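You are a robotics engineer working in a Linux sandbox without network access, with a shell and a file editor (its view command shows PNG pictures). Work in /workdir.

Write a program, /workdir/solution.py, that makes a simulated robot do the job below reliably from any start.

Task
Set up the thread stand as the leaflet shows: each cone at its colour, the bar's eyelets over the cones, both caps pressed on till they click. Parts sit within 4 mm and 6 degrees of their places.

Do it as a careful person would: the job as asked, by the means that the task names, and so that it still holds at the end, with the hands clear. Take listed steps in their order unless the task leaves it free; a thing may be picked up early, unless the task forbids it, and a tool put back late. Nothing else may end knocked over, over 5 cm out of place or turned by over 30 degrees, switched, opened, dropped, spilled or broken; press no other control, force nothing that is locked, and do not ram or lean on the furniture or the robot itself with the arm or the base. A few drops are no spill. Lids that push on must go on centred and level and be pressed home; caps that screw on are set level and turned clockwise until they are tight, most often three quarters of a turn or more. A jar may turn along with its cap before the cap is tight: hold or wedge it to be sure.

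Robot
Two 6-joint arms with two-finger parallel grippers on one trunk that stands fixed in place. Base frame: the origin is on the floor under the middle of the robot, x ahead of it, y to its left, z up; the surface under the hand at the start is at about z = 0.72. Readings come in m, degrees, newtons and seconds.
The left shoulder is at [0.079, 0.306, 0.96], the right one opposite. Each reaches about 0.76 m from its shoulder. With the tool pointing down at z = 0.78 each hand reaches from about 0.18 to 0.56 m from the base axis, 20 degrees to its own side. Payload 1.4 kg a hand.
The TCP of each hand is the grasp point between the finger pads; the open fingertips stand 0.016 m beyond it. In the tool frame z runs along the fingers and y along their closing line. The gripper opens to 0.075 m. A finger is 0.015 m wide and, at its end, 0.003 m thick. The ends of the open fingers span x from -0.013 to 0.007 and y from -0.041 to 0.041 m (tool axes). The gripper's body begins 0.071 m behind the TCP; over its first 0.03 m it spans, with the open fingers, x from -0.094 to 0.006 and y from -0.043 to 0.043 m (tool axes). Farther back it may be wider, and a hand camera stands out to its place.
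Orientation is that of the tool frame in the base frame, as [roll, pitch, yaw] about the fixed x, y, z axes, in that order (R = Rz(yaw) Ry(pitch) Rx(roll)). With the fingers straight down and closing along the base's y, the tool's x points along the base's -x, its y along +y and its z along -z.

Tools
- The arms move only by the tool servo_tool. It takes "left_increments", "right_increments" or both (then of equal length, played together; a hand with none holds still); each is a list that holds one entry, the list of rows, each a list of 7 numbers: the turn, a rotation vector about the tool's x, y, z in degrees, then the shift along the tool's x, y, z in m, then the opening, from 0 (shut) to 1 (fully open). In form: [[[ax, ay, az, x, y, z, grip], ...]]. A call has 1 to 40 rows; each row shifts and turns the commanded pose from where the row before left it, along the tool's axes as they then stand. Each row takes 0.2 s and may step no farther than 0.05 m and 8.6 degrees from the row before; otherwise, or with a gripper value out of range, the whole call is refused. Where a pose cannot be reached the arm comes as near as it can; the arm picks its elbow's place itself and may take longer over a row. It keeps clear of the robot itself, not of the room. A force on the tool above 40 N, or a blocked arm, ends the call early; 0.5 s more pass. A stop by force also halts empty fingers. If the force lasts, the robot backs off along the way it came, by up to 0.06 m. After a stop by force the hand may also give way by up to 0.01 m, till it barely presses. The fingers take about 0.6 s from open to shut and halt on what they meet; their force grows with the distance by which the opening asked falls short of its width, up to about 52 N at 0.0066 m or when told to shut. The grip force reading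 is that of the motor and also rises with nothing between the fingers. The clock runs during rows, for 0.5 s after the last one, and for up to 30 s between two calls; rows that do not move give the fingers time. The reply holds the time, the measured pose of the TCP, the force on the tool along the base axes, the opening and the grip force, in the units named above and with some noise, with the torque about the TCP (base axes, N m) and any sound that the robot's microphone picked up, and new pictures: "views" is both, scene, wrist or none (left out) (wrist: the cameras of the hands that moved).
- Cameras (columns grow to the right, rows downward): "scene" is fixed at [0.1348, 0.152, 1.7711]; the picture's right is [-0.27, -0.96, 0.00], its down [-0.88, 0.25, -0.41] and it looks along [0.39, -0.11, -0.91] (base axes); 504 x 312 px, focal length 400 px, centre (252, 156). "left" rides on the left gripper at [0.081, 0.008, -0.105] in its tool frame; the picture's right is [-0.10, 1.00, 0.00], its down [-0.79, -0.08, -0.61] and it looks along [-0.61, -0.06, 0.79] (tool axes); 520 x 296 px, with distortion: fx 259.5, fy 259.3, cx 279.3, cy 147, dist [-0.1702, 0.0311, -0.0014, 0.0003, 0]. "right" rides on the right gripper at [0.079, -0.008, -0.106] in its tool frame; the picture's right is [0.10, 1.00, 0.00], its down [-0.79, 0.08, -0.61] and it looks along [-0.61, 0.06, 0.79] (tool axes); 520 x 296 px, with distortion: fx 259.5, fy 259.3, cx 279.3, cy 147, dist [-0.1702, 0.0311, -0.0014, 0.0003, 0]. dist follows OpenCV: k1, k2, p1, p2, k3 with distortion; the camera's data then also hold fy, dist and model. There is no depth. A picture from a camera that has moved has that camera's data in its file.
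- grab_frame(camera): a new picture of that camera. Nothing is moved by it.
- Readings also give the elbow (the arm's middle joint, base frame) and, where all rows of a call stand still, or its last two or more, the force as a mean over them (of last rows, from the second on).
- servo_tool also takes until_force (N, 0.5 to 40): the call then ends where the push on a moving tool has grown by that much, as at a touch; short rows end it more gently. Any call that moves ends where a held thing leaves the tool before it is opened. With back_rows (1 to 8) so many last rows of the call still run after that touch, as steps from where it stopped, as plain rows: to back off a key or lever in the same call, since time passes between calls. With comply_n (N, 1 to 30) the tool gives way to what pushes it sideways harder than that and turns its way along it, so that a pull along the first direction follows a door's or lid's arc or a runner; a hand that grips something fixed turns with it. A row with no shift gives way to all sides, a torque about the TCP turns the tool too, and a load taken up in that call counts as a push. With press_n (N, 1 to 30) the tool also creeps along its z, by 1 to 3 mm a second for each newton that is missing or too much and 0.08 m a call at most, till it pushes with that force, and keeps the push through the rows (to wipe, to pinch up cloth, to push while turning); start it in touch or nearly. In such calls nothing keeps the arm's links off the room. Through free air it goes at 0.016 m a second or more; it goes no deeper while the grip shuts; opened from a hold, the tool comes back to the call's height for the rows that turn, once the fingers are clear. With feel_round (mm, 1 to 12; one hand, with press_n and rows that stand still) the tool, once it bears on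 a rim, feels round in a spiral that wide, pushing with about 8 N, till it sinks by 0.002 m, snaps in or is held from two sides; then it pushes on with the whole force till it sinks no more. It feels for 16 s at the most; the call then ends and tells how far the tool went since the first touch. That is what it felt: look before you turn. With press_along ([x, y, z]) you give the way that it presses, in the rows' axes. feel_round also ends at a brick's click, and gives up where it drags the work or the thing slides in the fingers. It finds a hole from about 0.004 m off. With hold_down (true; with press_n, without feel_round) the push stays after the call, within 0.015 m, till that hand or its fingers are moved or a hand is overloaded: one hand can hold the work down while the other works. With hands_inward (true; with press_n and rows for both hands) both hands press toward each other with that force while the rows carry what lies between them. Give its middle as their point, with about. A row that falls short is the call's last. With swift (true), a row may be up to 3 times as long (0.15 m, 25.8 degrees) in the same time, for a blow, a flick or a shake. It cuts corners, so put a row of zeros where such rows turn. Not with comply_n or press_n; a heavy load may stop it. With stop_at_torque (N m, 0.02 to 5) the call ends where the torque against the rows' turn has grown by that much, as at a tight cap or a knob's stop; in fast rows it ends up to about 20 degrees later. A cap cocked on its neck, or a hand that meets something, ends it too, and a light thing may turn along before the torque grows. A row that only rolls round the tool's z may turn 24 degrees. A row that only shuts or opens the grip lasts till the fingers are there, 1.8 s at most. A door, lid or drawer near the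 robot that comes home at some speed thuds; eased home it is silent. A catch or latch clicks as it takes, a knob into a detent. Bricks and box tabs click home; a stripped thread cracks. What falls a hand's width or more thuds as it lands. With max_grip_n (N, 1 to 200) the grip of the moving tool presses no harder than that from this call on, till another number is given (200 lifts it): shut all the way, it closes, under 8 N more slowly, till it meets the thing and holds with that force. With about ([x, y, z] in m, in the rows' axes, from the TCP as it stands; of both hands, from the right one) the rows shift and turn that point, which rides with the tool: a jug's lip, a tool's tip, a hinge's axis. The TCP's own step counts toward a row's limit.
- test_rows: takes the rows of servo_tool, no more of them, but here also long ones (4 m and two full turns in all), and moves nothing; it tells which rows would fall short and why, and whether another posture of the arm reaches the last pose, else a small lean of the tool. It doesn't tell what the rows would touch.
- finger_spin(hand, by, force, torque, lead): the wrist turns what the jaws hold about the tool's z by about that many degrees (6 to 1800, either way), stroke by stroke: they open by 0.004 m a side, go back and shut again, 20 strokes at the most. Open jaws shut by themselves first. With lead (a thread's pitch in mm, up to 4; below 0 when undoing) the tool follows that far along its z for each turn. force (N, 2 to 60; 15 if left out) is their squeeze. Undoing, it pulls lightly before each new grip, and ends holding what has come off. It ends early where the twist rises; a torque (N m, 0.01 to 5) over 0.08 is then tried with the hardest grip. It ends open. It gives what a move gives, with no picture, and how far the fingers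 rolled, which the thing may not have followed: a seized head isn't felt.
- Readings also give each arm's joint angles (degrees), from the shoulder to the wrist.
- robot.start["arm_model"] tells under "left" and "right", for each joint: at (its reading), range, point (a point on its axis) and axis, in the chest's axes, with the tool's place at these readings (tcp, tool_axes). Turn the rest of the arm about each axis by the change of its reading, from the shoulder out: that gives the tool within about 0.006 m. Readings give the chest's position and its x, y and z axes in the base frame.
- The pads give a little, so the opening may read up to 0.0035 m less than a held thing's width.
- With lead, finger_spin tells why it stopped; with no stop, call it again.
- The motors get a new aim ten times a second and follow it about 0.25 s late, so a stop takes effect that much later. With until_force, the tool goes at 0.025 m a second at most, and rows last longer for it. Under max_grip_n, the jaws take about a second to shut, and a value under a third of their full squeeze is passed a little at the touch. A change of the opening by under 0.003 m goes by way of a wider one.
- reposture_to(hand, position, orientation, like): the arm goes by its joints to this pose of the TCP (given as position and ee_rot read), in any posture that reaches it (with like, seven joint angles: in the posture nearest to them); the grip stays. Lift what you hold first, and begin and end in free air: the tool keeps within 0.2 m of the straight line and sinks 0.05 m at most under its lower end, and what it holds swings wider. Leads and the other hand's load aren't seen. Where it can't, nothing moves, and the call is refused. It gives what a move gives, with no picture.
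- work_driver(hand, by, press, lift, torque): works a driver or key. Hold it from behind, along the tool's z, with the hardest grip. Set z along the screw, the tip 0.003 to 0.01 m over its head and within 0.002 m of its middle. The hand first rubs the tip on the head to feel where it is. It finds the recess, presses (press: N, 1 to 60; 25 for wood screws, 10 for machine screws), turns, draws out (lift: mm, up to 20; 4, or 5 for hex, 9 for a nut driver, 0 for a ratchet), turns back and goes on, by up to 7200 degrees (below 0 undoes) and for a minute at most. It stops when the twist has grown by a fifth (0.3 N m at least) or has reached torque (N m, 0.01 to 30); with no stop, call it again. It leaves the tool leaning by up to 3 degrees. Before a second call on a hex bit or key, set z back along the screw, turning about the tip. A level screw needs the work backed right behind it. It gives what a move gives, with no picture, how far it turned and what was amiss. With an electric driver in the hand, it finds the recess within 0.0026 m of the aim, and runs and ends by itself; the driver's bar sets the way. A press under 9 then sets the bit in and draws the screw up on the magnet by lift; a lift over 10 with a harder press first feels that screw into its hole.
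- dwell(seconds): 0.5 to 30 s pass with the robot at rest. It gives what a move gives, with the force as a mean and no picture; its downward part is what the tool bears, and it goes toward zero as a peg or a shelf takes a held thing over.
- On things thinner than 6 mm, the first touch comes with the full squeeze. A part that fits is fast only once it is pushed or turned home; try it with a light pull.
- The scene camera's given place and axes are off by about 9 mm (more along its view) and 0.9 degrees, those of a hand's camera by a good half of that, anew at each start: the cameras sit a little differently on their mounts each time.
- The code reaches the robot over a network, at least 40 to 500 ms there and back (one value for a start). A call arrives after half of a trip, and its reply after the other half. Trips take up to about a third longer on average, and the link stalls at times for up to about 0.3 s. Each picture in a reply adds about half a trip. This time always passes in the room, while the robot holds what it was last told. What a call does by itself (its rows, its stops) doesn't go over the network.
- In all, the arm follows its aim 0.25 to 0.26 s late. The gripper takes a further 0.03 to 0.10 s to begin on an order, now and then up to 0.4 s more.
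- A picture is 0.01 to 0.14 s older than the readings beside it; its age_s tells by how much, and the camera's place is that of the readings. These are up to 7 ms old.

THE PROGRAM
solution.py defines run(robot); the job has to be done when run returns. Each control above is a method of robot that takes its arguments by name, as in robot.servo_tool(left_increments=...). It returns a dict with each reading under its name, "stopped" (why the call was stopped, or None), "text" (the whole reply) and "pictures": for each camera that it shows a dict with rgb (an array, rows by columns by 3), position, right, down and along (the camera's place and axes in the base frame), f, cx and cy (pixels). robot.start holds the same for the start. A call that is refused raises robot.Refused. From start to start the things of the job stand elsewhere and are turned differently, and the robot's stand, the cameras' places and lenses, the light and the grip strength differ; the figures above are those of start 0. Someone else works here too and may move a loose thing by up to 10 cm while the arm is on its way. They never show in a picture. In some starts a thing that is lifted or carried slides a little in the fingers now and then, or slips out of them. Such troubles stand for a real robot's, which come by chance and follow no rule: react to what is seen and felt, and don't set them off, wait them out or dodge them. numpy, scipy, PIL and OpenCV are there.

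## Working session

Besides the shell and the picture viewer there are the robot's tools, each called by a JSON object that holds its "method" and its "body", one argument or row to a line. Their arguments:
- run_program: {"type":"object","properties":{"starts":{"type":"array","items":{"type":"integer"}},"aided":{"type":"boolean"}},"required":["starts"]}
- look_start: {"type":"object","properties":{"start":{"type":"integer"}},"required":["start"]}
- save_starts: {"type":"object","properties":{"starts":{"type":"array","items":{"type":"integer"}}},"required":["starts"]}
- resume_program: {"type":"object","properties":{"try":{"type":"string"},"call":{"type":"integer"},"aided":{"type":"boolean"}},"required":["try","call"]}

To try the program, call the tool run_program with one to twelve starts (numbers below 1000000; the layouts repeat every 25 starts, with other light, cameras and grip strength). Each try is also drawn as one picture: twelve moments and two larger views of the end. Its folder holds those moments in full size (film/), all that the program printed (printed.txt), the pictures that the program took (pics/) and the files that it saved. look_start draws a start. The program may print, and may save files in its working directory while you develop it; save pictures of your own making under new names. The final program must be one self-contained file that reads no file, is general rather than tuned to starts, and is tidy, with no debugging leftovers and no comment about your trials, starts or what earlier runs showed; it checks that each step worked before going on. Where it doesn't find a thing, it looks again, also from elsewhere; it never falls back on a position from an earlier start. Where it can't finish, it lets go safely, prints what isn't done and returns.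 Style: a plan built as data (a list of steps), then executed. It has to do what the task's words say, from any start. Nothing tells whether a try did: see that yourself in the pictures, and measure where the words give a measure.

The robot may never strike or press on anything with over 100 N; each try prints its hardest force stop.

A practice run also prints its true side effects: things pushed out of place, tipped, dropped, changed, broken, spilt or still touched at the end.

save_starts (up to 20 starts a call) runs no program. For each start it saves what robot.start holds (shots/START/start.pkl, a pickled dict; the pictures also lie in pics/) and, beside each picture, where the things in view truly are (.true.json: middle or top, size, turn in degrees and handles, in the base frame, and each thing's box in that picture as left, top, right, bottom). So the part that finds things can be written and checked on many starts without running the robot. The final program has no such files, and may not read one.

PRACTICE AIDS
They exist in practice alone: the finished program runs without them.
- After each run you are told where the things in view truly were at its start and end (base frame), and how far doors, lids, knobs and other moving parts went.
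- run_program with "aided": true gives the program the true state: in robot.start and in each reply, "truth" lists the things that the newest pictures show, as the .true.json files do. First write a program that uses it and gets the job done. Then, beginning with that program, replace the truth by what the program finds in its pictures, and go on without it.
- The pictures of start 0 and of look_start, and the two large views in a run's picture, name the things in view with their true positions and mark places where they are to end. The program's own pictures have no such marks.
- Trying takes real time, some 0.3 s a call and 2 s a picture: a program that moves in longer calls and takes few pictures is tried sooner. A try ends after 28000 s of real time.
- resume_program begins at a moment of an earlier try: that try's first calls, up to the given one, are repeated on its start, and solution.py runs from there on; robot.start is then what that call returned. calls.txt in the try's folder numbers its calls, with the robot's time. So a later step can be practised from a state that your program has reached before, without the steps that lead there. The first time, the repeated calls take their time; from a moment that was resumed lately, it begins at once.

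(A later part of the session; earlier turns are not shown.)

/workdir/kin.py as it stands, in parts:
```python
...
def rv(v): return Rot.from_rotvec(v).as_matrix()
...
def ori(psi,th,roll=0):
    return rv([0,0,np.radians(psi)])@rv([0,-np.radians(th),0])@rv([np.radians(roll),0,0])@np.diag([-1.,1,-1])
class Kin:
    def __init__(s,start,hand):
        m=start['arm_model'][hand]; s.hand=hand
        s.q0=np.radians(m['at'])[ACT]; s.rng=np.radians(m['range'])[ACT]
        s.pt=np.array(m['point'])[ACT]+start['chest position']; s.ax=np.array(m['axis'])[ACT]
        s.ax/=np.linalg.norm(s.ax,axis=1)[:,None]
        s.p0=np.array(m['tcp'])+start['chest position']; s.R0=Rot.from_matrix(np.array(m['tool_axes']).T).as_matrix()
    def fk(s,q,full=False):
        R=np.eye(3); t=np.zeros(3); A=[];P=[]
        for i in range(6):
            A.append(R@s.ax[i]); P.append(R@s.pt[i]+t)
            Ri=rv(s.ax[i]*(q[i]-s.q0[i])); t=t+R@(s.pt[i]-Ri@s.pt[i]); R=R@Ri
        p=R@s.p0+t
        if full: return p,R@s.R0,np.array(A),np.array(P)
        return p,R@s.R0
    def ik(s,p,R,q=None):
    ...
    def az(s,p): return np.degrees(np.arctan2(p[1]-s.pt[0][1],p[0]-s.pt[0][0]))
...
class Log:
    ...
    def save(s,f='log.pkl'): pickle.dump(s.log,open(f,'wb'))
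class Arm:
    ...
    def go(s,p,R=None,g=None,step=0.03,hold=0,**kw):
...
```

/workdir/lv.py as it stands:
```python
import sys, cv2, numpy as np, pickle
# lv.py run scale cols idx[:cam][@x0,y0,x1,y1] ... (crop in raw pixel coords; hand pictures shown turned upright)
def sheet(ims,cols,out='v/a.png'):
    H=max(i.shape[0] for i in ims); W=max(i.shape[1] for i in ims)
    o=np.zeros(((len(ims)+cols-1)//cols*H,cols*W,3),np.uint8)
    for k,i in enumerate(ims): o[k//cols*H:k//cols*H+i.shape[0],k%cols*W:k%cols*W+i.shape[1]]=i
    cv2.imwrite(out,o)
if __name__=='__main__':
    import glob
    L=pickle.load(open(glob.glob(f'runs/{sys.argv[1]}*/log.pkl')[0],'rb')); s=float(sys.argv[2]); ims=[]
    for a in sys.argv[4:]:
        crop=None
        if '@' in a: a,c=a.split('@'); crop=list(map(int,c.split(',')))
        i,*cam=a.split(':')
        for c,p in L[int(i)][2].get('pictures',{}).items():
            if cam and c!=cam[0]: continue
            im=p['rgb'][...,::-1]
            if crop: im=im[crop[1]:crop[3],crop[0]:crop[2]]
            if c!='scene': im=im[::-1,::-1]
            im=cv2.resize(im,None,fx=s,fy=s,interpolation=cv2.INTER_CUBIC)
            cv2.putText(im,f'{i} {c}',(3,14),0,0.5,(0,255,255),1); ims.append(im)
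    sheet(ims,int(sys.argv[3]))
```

View /workdir/v/a.png

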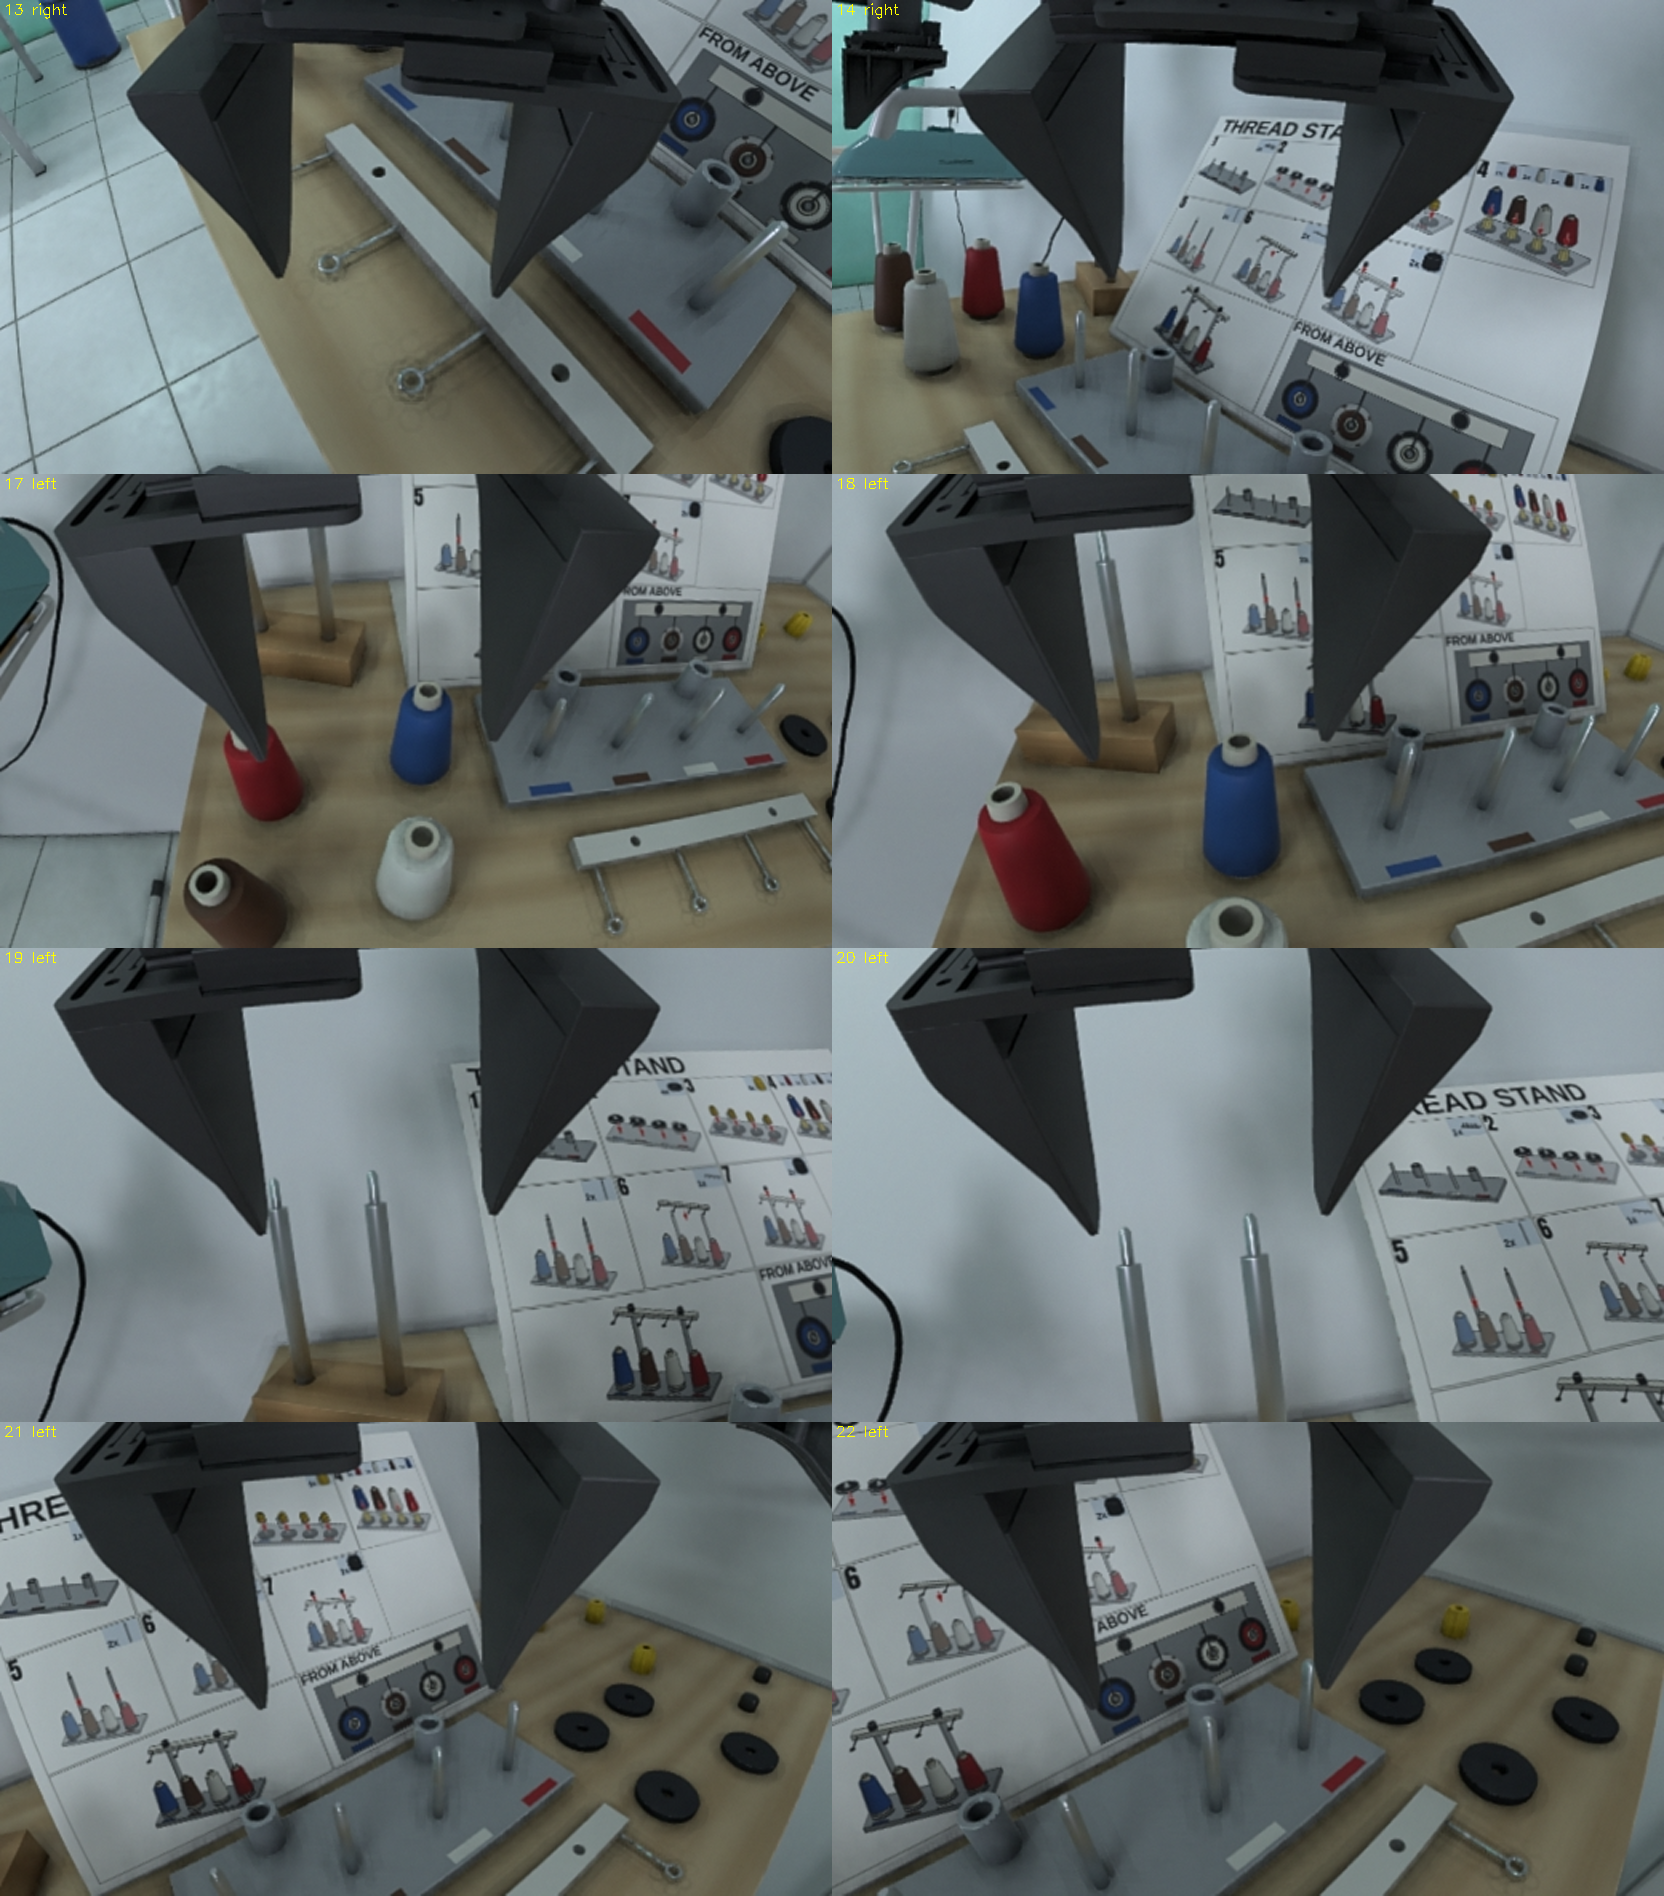

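```bash
cd /workdir; cat > ba0.py <<'E'
from kin import *
from scipy.optimize import least_squares
import cv2
np.set_printoptions(suppress=True,linewidth=160)
L=pickle.load(open('runs/004_start14/log.pkl','rb'))
off={7:(0,474),8:(832,474),9:(0,948),10:(832,948),11:(0,1422),12:(832,1422),13:(0,0),14:(832,0),17:(0,474),18:(832,474),21:(0,1422),22:(832,1422)}
T='''FL 7 173 738 8 956 727 9 148 1266 10 963 1272 11 222 1770 12 1126 1634 13 364 77 14 1016 382 17 506 802 18 1359 891
FR 13 703 401 17 784 763 21 573 1776 22 1385 1753
BR 7 578 876 8 1425 872 12 1554 1806
BL 11 360 1722 17 472 694 18 1304 770
l1 7 198 752 8 982 742 9 176 1284 10 991 1290 11 255 1798 12 1144 1643 13 398 97 14 1042 399 17 550 789 18 1413 867
l2 7 250 804 8 1031 795 9 232 1357 10 1044 1358 12 1206 1698 13 467 156 14 1087 450 17 631 779 18 1510 842
l3 7 321 875 8 1109 870 12 1289 1777 17 701 769 18 1590 820 21 470 1846 22 1254 1847
l4 13 659 342 17 759 760 21 540 1791 22 1343 1773
f1 7 236 735 8 1026 724 9 224 1268 10 1046 1278 11 303 1777 12 1182 1630 14 1080 385 17 540 753 18 1392 825
f2 7 290 780 8 1081 768 9 287 1329 10 1109 1332 11 378 1855 12 1246 1678 14 1132 432 17 617 745 18 1483 806 21 352 1868 22 1104 1884
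f3 7 365 841 8 1163 834 12 1335 1745 17 685 737 18 1560 788 21 439 1814 22 1217 1806
f4 7 466 918 8 1290 922 12 1446 1833 13 699 301 17 743 729 18 1621 772 21 510 1766 22 1304 1745
t1 9 216 1173 10 1046 1173 11 301 1683 12 1181 1547 14 1080 311 17 565 699 18 1411 743
t2 11 384 1750 12 1253 1586 14 1134 348 17 651 694 18 1513 728 21 339 1804 22 1067 1797
t3 7 366 755 8 1161 712 9 395 1298 10 1230 1258 11 526 1856 14 1213 400 17 722 689 18 1592 716 22 1209 1720
t4 7 491 836 8 1315 794 10 1458 1350 12 1511 1737 13 782 227 17 782 685 18 1656 704 21 514 1702 22 1308 1661
s1 7 316 693 9 325 1222 10 1153 1234 11 411 1733 12 1271 1592 14 1160 353 17 567 677 18 1406 733 21 259 1812 22 979 1811
s2 7 474 788 8 1295 767 9 534 1347 10 1378 1335 12 1456 1695 13 722 177 14 1312 441 17 697 668 18 1555 709 21 429 1723 22 1203 1694
hL 7 165 829 8 930 817 9 119 1382 10 916 1370 12 1113 1717 13 379 172 14 1003 465 17 637 841 18 1537 918
hR 13 560 373 17 773 812 21 580 1850 22 1397 1845
e1 7 464 735 8 1282 721 9 509 1279 10 1343 1289 11 605 1806 12 1428 1646 13 692 119 14 1300 398 17 637 640 18 1478 695 21 354 1724 22 1114 1698
e2 9 578 1316 10 1420 1319 11 681 1852 12 1487 1679 13 749 160 14 1352 425 17 671 639 18 1514 691 21 396 1703 22 1167 1673
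e3 7 577 795 8 1415 779 9 660 1355 10 1510 1353 12 1552 1716 13 806 204 14 1410 454 17 704 638 18 1548 687 21 433 1685 22 1214 1653
e4 7 642 830 8 1494 814 9 746 1399 10 1614 1391 12 1621 1758 17 733 637 18 1579 683 21 466 1669 22 1253 1633
cb 9 169 1120 10 1006 1135 14 1040 265 17 428 691 18 1239 742
cr 7 117 585 9 115 1098 10 948 1122 14 981 240 18 1005 796
cw 7 53 638 9 22 1137 11 96 1631 14 925 272 17 423 837 18 1237 916
cn 14 893 243 17 208 884
p1 17 803 733 21 582 1729 22 1392 1699
p2 21 629 1698 22 1444 1663
p3 21 667 1793 22 1499 1773
p4 21 750 1751 22 1586 1717'''
known=dict(cb=(.515,.282,.814),cr=(.494,.403,.814),cw=(.414,.302,.814),cn=(.398,.414,.814),p1=(.498,-.141,.728),p2=(.492,-.223,.728),p3=(.402,-.125,.728),p4=(.367,-.235,.728))
obs=[];names=[]
for l in T.split('\n'):
    n,*v=l.split(); v=np.array(v,int).reshape(-1,3); names.append(n)
    for i,x,y in v: obs.append((len(names)-1,i,519-((x-off[i][0]+.5)/1.6-.5),295-((y-off[i][1]+.5)/1.6-.5)))
fr=sorted(off); P={i:list(L[i][2]['pictures'].values())[0] for i in fr}
def proj(p,Xc):
    x=Xc[...,0]/Xc[...,2];y=Xc[...,1]/Xc[...,2];k1,k2,p1,p2,k3=p['dist'];r=x*x+y*y;f=1+k1*r+k2*r*r+k3*r**3
    return np.stack([p['f']*(x*f+2*p1*x*y+p2*(r+2*x*x))+p['cx'],p['fy']*(y*f+p1*(r+2*y*y)+2*p2*x*y)+p['cy']],-1)
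def cam(i,d):
    p=P[i]; return p['position']+d[:3], rv(d[3:])@Rot.from_matrix(np.c_[p['right'],p['down'],p['along']]).as_matrix()
def res(x):
    D=x[:6*len(fr)].reshape(-1,6); X=x[6*len(fr):].reshape(-1,3); C={i:cam(i,d) for i,d in zip(fr,D)}
    r=[proj(P[i],(X[k]-C[i][0])@C[i][1])-(u,v) for k,i,u,v in obs]
    r+=[(X[names.index(n)]-p)/0.0005 for n,p in known.items()]
    r+=[(X[names.index(n)][2:]-X[0][2])/0.0002 for n in 'FR BR BL l1 l2 l3 l4'.split()]
    r+=[(X[names.index(n)][2:]-.732)/0.0003 for n in 'hL hR'.split()]
    r.append((D/[.02,.02,.02,.2,.2,.2]).ravel())
    return np.concatenate(r)
x=np.r_[np.zeros(6*len(fr)),np.ravel([known.get(n,(0.55,0.05,0.75)) for n in names])]
s=least_squares(res,x); s=least_squares(res,s.x,loss='soft_l1'); x=s.x
print('rms',np.sqrt(np.mean(res(x)[:2*len(obs)]**2)))
D=x[:6*len(fr)].reshape(-1,6); X=x[6*len(fr):].reshape(-1,3)
for i,d in zip(fr,D): print(i,(d[:3]*1000).round(1),np.degrees(d[3:]).round(2))
G=dict(zip(names,X)); o=(G['t1']+G['t2']+G['t3']+G['t4'])/4; o[2]=.72; ey=G['l1']-G['l4']; a=np.arctan2(-ey[0],ey[1]); print(o,np.degrees(a))
for n in names[:24]: print(n,((G[n]-o)@rv([0,0,a])*1000).round(1))
pickle.dump(({i:cam(i,d) for i,d in zip(fr,D)},o,a),open('ba0.pkl','wb'))
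E
python3 ba0.py
```

```text
rms 0.7498731180978533
7 [  2.2 -12.    4.8] [-2.27  0.78  2.12]
8 [  2.  -12.5   3.3] [-2.8   1.39  2.64]
9 [  2.1 -14.    1.1] [-2.52  0.09  1.78]
10 [  2.1 -16.1  -1.4] [-3.53  0.42  1.89]
11 [  6.1 -14.6   0.1] [-2.68  0.04  2.2 ]
12 [  6.3 -14.2   4.3] [-2.67  1.31  2.53]
13 [ 9.  -7.7  7.5] [-2.7   1.64  1.76]
14 [  0.8 -12.7  -0.7] [-3.52  0.39  2.18]
17 [-2.   4.5 -7.8] [-0.1  -1.8  -3.04]
18 [-2.6  2.9 -7. ] [ 1.04 -2.34 -2.62]
21 [ 1.1  2.1 -5.3] [ 0.41 -2.2  -2.48]
22 [ 3.5  1.5 -4.8] [ 0.33 -1.65 -2.58]
[0.50720231 0.06982075 0.72      ] 0.00940461019612105
FL [-40.7 149.9  12.9]
FR [ -40.7 -147.6   13. ]
BR [  71.3 -150.4   12.9]
BL [ 73.1 150.3  12.9]
l1 [-33.6 113.8  13. ]
l2 [-33.6  38.1  13. ]
l3 [-33.9 -37.7  13. ]
l4 [ -33.6 -113.9   13. ]
f1 [ -0.4 111.3  15.8]
f2 [ 0.2 36.8 15.2]
f3 [ -0.1 -38.9  15.5]
f4 [   0.2 -114.2   16.3]
t1 [  0.2 112.5  83.4]
t2 [-0.6 37.3 83.3]
t3 [ -0.  -37.3  82.7]
t4 [   0.5 -112.5   82.5]
s1 [56.5 75.7 47.6]
s2 [ 56.6 -75.1  48. ]
hL [-86.7  57.5  11.9]
hR [-86.5 -93.2  12. ]
e1 [109.6 -33.   37.8]
e2 [109.5 -78.9  37.6]
e3 [ 108.8 -124.2   38.2]
e4 [ 108.2 -168.9   38.7]
```

```bash
cd /workdir; python3 lv.py 004 4 2 9@130,0,430,160 13@0,0,300,200 5@0,20,300,180 10@220,70,520,230
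```

```text
(no output)
```

View /workdir/v/a.png

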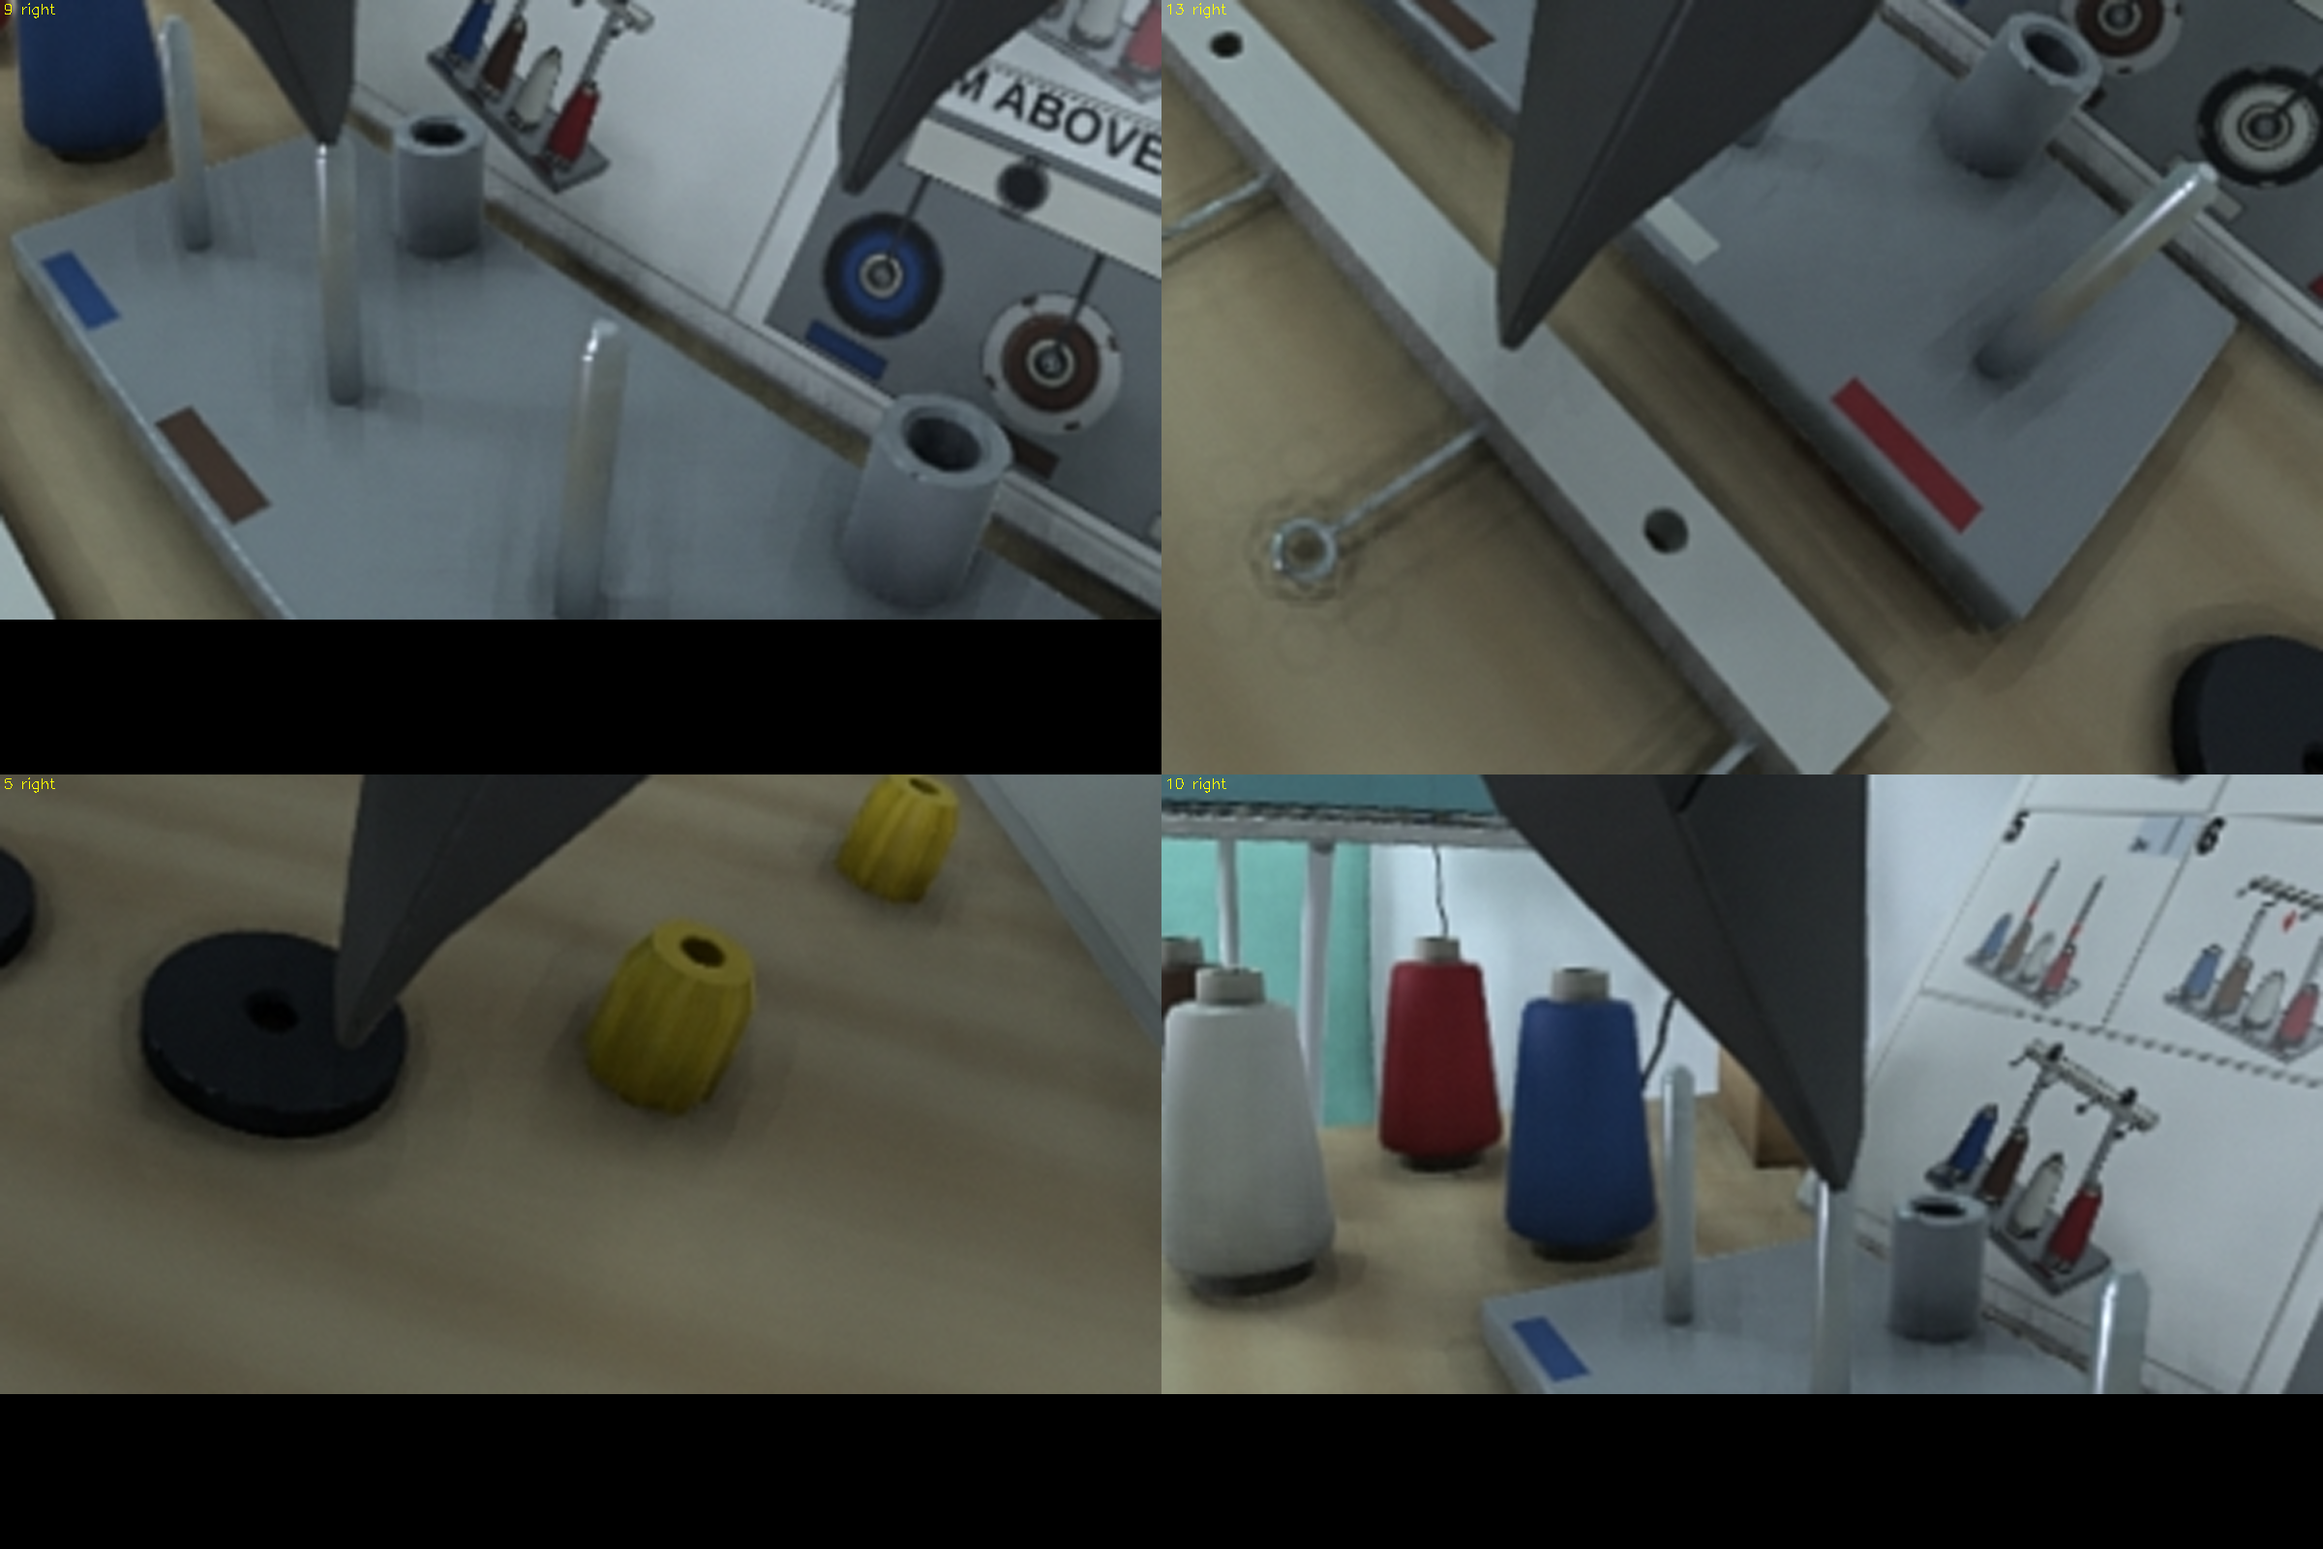

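```bash
cd /workdir; cat > solution.py <<'E'
import sys,os
sys.path.insert(0,'/workdir')
from kin import *
def run(robot):
    robot=Log(robot)
    rng=np.random.default_rng(1)
    try:
      for h,sg in (('right',-1),('left',1)):
        a=Arm(robot,h); home=a.p.copy(),a.R
        a.go((0.36,0.2*sg+0.07,0.95),ori(0,10))
        n=0
        while n<34:
            p=np.array([rng.uniform(0.36,0.52),0.07+sg*rng.uniform(-0.06,0.22),rng.uniform(0.85,0.96)])
            th=rng.uniform(0,45); R=ori(a.k.az(p)+rng.uniform(-25,25),th,rng.uniform(-10,10))
            q,e=a.k.ik(p,R)
            c=p+R@[0.08,0,-0.105]; d=(np.array([0.51,0.07,0.74])-c); d/=np.linalg.norm(d)
            if e>1e-4 or q[2]<0.3 or d@R@[-0.61,0,0.79]<0.9 or d@R@[-0.79,0,-0.61]>0.0 or c[2]<0.87 or (h=='left' and p[1]>0.16 and p[2]<0.88): continue
            n+=1
            a.go(p,R,views='wrist',hold=1)
            if n%11==0:
                for j in range(6):
                    for s in (1,-1):
                        qq=q.copy(); qq[j]+=s*np.radians(3.0 if j<3 else 6)
                        a.go(*a.k.fk(qq)); a.go(p,R,hold=1,views='wrist' if n==11 else 'none')
        p=np.array([0.48,0.07+sg*0.05,0.9]); R=ori(a.k.az(p),35); a.go(p,R); q,e=a.k.ik(p,R)
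        for j in range(6):
            qq=q.copy()
            for s in [1]*6+[-1]*12+[1]*6:
                qq[j]+=s*np.radians(0.25 if j<3 else 0.4); a.go(*a.k.fk(qq))
        p=np.array([0.5,0.07+sg*0.1,0.99]); R=ori(a.k.az(p)+sg*20,55); a.go(p,R)
        for g in (1,0.75,0.5,0.25,0.0): a.go(p,R,g=g,hold=3,views='wrist')
        a.go(*home,g=1)
    finally:
        robot.save()
E
```

```text
(no output)
```

{"method": "run_program", "body": {
  "starts": [14,39]
}}

```text
start 14: the program ran to its end; ended at 502 s after 518 calls; force stops 0; side effects: none; picture: runs/005_start14/film.png
truly, at the start (base frame, m): cone pad middle [0.402, -0.125, 0.724], turned 168.0 degrees; cone holder middle [0.627, -0.376, 0.735], turned -96.0 degrees; thread cone middle [0.515, 0.282, 0.767], turned -40.0 degrees; cone pad middle [0.367, -0.235, 0.724], turned -33.0 degrees; cone holder middle [0.652, -0.182, 0.735], turned -42.0 degrees; thread cone middle [0.398, 0.414, 0.767], turned 80.0 degrees; cone pad middle [0.498, -0.141, 0.724], turned -74.0 degrees; cone holder middle [0.669, -0.29, 0.735], turned 39.0 degrees; thread cone middle [0.414, 0.302, 0.767], turned 35.0 degrees; cone pad middle [0.492, -0.223, 0.724], turned 21.0 degrees; cone holder middle [0.515, -0.299, 0.735], turned 18.0 degrees; thread cone middle [0.494, 0.403, 0.767], turned 62.0 degrees; mast middle [0.668, 0.422, 0.817], turned -18.0 degrees; mast middle [0.646, 0.353, 0.817], turned -18.0 degrees; guide bar middle [0.395, 0.052, 0.726], turned -90.0 degrees; mast cap middle [0.397, -0.393, 0.728], turned -73.0 degrees
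truly, at the end (base frame, m): cone pad middle [0.402, -0.125, 0.724], turned 168.0 degrees; cone holder middle [0.627, -0.376, 0.735], turned -96.0 degrees; thread cone middle [0.515, 0.282, 0.767], turned -40.0 degrees; cone pad middle [0.367, -0.235, 0.724], turned -33.0 degrees; cone holder middle [0.652, -0.182, 0.735], turned -42.0 degrees; thread cone middle [0.398, 0.414, 0.767], turned 80.0 degrees; cone pad middle [0.498, -0.141, 0.724], turned -74.0 degrees; cone holder middle [0.669, -0.29, 0.735], turned 39.0 degrees; thread cone middle [0.414, 0.302, 0.767], turned 35.0 degrees; cone pad middle [0.492, -0.223, 0.724], turned 21.0 degrees; cone holder middle [0.515, -0.299, 0.735], turned 18.0 degrees; thread cone middle [0.494, 0.403, 0.767], turned 62.0 degrees; mast middle [0.668, 0.422, 0.817], turned -18.0 degrees; mast middle [0.646, 0.353, 0.817], turned -18.0 degrees; guide bar middle [0.395, 0.052, 0.726], turned -90.0 degrees; mast cap middle [0.397, -0.393, 0.728], turned -73.0 degrees
.2, 0.0, 102.1, 21.5, 89.8, -0.2] None
left t 482.5 cmd [0.4804 0.1208 0.9   ] err [-1.2  0.1  0.4] [-0.6  0.1  0.5] F [-0.4, -0.3, -0.3] q [23.1, 21.2, 0.0, 102.1, 21.5, 89.8, -0.5] None
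left t 483.3 cmd [0.4805 0.1211 0.9   ] err [-1.1 -0.1  0.3] [-0.6  0.1  0.5] F [-0.3, -0.4, -0.2] q [23.1, 21.2, 0.0, 102.0, 21.5, 89.8, -0.9] None
left t 484.1 cmd [0.4806 0.1214 0.9   ] err [-1.2 -0.2  0.2] [-0.5  0.   0.4] F [0.1, -0.2, 0.1] q [23.1, 21.2, 0.0, 102.1, 21.5, 89.8, -1.4] None
left t 484.8 cmd [0.4808 0.1217 0.9   ] err [-1.   0.1  0.4] [-0.5 -0.   0.4] F [0.8, 0.4, 0.8] q [23.1, 21.2, 0.0, 102.1, 21.5, 89.8, -1.9] None
left t 485.6 cmd [0.4806 0.1214 0.9   ] err [-0.9  0.4  0.3] [-0.4 -0.1  0.1] F [0.2, -0.1, 2.3] q [23.1, 21.2, 0.0, 102.1, 21.5, 89.7, -1.8] None
left t 486.4 cmd [0.4805 0.1211 0.9   ] err [-1.   0.2  0.4] [-0.2 -0.2 -0. ] F [0.7, 0.5, 0.8] q [23.2, 21.2, 0.0, 102.1, 21.5, 89.8, -1.6] None
left t 487.2 cmd [0.4804 0.1208 0.9   ] err [-1.1  0.2  0.4] [-0.  -0.2 -0.3] F [0.2, 0.0, -0.2] q [23.2, 21.2, 0.0, 102.1, 21.5, 89.8, -1.5] None
left t 487.9 cmd [0.4802 0.1206 0.9   ] err [-0.9  0.2  0.5] [-0.2 -0.1 -0.1] F [0.2, 0.3, -1.1] q [23.2, 21.2, 0.0, 102.1, 21.5, 89.8, -0.8] None
left t 488.7 cmd [0.4801 0.1203 0.9   ] err [-0.8  0.5  0.4] [ 0.  -0.2 -0.4] F [0.3, 0.5, 0.1] q [23.2, 21.2, 0.0, 102.1, 21.5, 89.8, -0.8] None
left t 489.5 cmd [0.48 0.12 0.9 ] err [-1.1  0.7  0.3] [-0.2 -0.2 -0.2] F [1.8, 0.2, 0.4] q [23.1, 21.2, 0.0, 102.1, 21.5, 89.8, -0.2] None
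left t 491.1 cmd [0.5  0.17 0.99] err [-1.2 -1.4 -4.6] [ 0.1  0.7 -0.9] F [8.0, -5.3, 2.6] q [22.6, 7.3, 0.0, 109.7, 11.5, 110.4, 15.2] None
left t 492.5 cmd [0.5  0.17 0.99] err [-1.8 -0.9 -5.3] [ 0.1  0.8 -0.8] F [4.1, -2.3, 0.2] q [22.6, 7.2, 0.0, 109.9, 11.5, 110.4, 15.4] None
left t 494.3 cmd [0.5  0.17 0.99] err [-1.8 -0.6 -5.3] [ 0.1  0.7 -0.6] F [3.9, -2.5, 0.5] q [22.6, 7.2, 0.0, 109.9, 11.5, 110.5, 15.4] None
left t 495.9 cmd [0.5  0.17 0.99] err [-1.7 -0.6 -5. ] [ 0.1  0.7 -0.5] F [2.7, -1.0, -0.7] q [22.6, 7.2, 0.0, 109.9, 11.5, 110.6, 15.5] None
left t 497.6 cmd [0.5  0.17 0.99] err [-1.7 -0.6 -5. ] [ 0.1  0.7 -0.6] F [2.9, -1.1, 1.5] q [22.6, 7.2, 0.0, 109.9, 11.4, 110.6, 15.4] None
left t 499.3 cmd [0.5  0.17 0.99] err [-1.7 -0.5 -5. ] [ 0.1  0.7 -0.6] F [3.5, -1.1, 0.0] q [22.5, 7.2, 0.0, 110.0, 11.4, 110.6, 15.4] None
left t 502.3 cmd [0.3631 0.4686 0.9511] err [-0.8 -3.8  0.6] [-0.4 -0.7  0.4] F [-5.6, -4.8, -3.9] q [-25.7, 23.7, 0.0, 82.1, 72.9, 89.6, -25.0] None

start 39: the program ran to its end; ended at 511 s after 518 calls; force stops 0; side effects: none; picture: runs/005_start39/film.png
truly, at the start (base frame, m): cone pad middle [0.402, -0.125, 0.724], turned 168.0 degrees; cone holder middle [0.627, -0.376, 0.735], turned -96.0 degrees; thread cone middle [0.515, 0.282, 0.767], turned -40.0 degrees; cone pad middle [0.367, -0.235, 0.724], turned -33.0 degrees; cone holder middle [0.652, -0.182, 0.735], turned -42.0 degrees; thread cone middle [0.398, 0.414, 0.767], turned 80.0 degrees; cone pad middle [0.498, -0.141, 0.724], turned -74.0 degrees; cone holder middle [0.669, -0.29, 0.735], turned 39.0 degrees; thread cone middle [0.414, 0.302, 0.767], turned 35.0 degrees; cone pad middle [0.492, -0.223, 0.724], turned 21.0 degrees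; cone holder middle [0.515, -0.299, 0.735], turned 18.0 degrees; thread cone middle [0.494, 0.403, 0.767], turned 62.0 degrees; mast middle [0.668, 0.422, 0.817], turned -18.0 degrees; mast middle [0.646, 0.353, 0.817], turned -18.0 degrees; guide bar middle [0.395, 0.052, 0.726], turned -90.0 degrees; mast cap middle [0.397, -0.393, 0.728], turned -73.0 degrees
truly, at the end (base frame, m): cone pad middle [0.402, -0.125, 0.724], turned 168.0 degrees; cone holder middle [0.627, -0.376, 0.735], turned -96.0 degrees; thread cone middle [0.515, 0.282, 0.767], turned -40.0 degrees; cone pad middle [0.367, -0.235, 0.724], turned -33.0 degrees; cone holder middle [0.652, -0.182, 0.735], turned -42.0 degrees; thread cone middle [0.398, 0.414, 0.767], turned 80.0 degrees; cone pad middle [0.498, -0.141, 0.724], turned -74.0 degrees; cone holder middle [0.669, -0.29, 0.735], turned 39.0 degrees; thread cone middle [0.414, 0.302, 0.767], turned 35.0 degrees; cone pad middle [0.492, -0.223, 0.724], turned 21.0 degrees; cone holder middle [0.515, -0.299, 0.735], turned 18.0 degrees; thread cone middle [0.494, 0.403, 0.767], turned 62.0 degrees; mast middle [0.668, 0.422, 0.817], turned -18.0 degrees; mast middle [0.646, 0.353, 0.817], turned -18.0 degrees; guide bar middle [0.395, 0.052, 0.726], turned -90.0 degrees; mast cap middle [0.397, -0.393, 0.728], turned -73.0 degrees
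truly, parts that move: iron heat dial turns from 0 (shut) to 270 (open) degrees: 0 at the start, 0 to 0 on the way, 0 at the end
0.0, 102.0, 21.5, 89.6, -0.1] None
left t 491.0 cmd [0.4804 0.1208 0.9   ] err [-0.7 -0.3  0.8] [-0.8 -0.   0.5] F [-1.1, -0.6, -0.1] q [23.1, 21.2, 0.0, 102.0, 21.5, 89.6, -0.5] None
left t 491.8 cmd [0.4805 0.1211 0.9   ] err [-0.7 -0.3  0.8] [-0.8  0.   0.5] F [-1.4, 0.0, 1.3] q [23.1, 21.2, 0.0, 102.0, 21.5, 89.7, -0.8] None
left t 492.6 cmd [0.4806 0.1214 0.9   ] err [-0.8 -0.8  0.7] [-0.7 -0.   0.5] F [-4.8, 2.3, -0.4] q [23.2, 21.2, 0.0, 102.0, 21.5, 89.7, -1.4] None
left t 493.4 cmd [0.4808 0.1217 0.9   ] err [-1.1  0.   0.8] [-0.7 -0.   0.5] F [-0.6, 0.3, -1.2] q [23.1, 21.2, 0.0, 102.0, 21.5, 89.7, -1.8] None
left t 494.2 cmd [0.4806 0.1214 0.9   ] err [-0.9  0.3  0.8] [-0.5 -0.1  0.2] F [-1.2, 0.8, 0.5] q [23.1, 21.2, 0.0, 102.0, 21.5, 89.7, -1.7] None
left t 495.0 cmd [0.4805 0.1211 0.9   ] err [-0.8  0.4  0.8] [-0.4 -0.2 -0. ] F [1.0, -0.8, 0.8] q [23.1, 21.2, 0.0, 102.0, 21.5, 89.7, -1.5] None
left t 495.8 cmd [0.4804 0.1208 0.9   ] err [-0.9  0.1  1. ] [-0.2 -0.2 -0.3] F [-0.5, 1.4, -0.2] q [23.1, 21.2, 0.0, 102.0, 21.5, 89.7, -1.4] None
left t 496.6 cmd [0.4802 0.1206 0.9   ] err [-0.8  0.1  1.2] [-0.2 -0.3 -0.1] F [2.6, -1.0, 1.0] q [23.2, 21.1, 0.0, 102.0, 21.5, 89.8, -0.9] None
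left t 497.4 cmd [0.4801 0.1203 0.9   ] err [-0.7  0.6  1. ] [-0.  -0.3 -0.5] F [1.3, 0.4, 1.2] q [23.1, 21.2, 0.0, 102.0, 21.5, 89.8, -0.9] None
left t 498.2 cmd [0.48 0.12 0.9 ] err [-0.7  0.6  0.9] [-0.2 -0.2 -0.2] F [-1.1, 0.9, 0.0] q [23.1, 21.2, 0.0, 102.0, 21.5, 89.7, -0.3] None
left t 499.8 cmd [0.5  0.17 0.99] err [-1.2 -0.6 -4.7] [-0.   0.8 -0.3] F [3.5, -1.1, 1.3] q [22.5, 7.3, 0.0, 109.5, 11.8, 110.6, 15.7] None
left t 501.2 cmd [0.5  0.17 0.99] err [-1.3 -0.7 -4.8] [ 0.   0.8 -0.3] F [3.8, -1.8, 1.3] q [22.5, 7.3, 0.0, 109.5, 11.8, 110.6, 15.7] None
left t 502.8 cmd [0.5  0.17 0.99] err [-1.6 -0.6 -5.3] [-0.   0.7 -0.3] F [4.5, -2.8, 0.1] q [22.5, 7.2, 0.0, 109.9, 11.5, 110.6, 15.7] None
left t 504.4 cmd [0.5  0.17 0.99] err [-1.6 -0.5 -5.3] [ 0.   0.7 -0.2] F [2.7, -1.0, 0.1] q [22.5, 7.2, 0.0, 109.9, 11.5, 110.7, 15.7] None
left t 506.3 cmd [0.5  0.17 0.99] err [-1.7 -0.5 -5.2] [ 0.   0.7 -0.3] F [2.7, -1.3, 0.9] q [22.5, 7.2, 0.0, 109.9, 11.5, 110.7, 15.7] None
left t 507.9 cmd [0.5  0.17 0.99] err [-1.7 -0.5 -5.2] [ 0.   0.7 -0.3] F [1.7, -0.7, -0.5] q [22.5, 7.2, 0.0, 109.9, 11.5, 110.7, 15.7] None
left t 511.0 cmd [0.3633 0.4689 0.9511] err [-2.  -2.9 -0.3] [-0.6 -0.9  0.4] F [-9.9, -5.5, -3.5] q [-26.0, 23.5, 0.0, 82.4, 72.6, 89.3, -25.3] None
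```

```bash
cd /workdir; ls runs
```

```text
002_start1
004_start14
005_start14
005_start39
```

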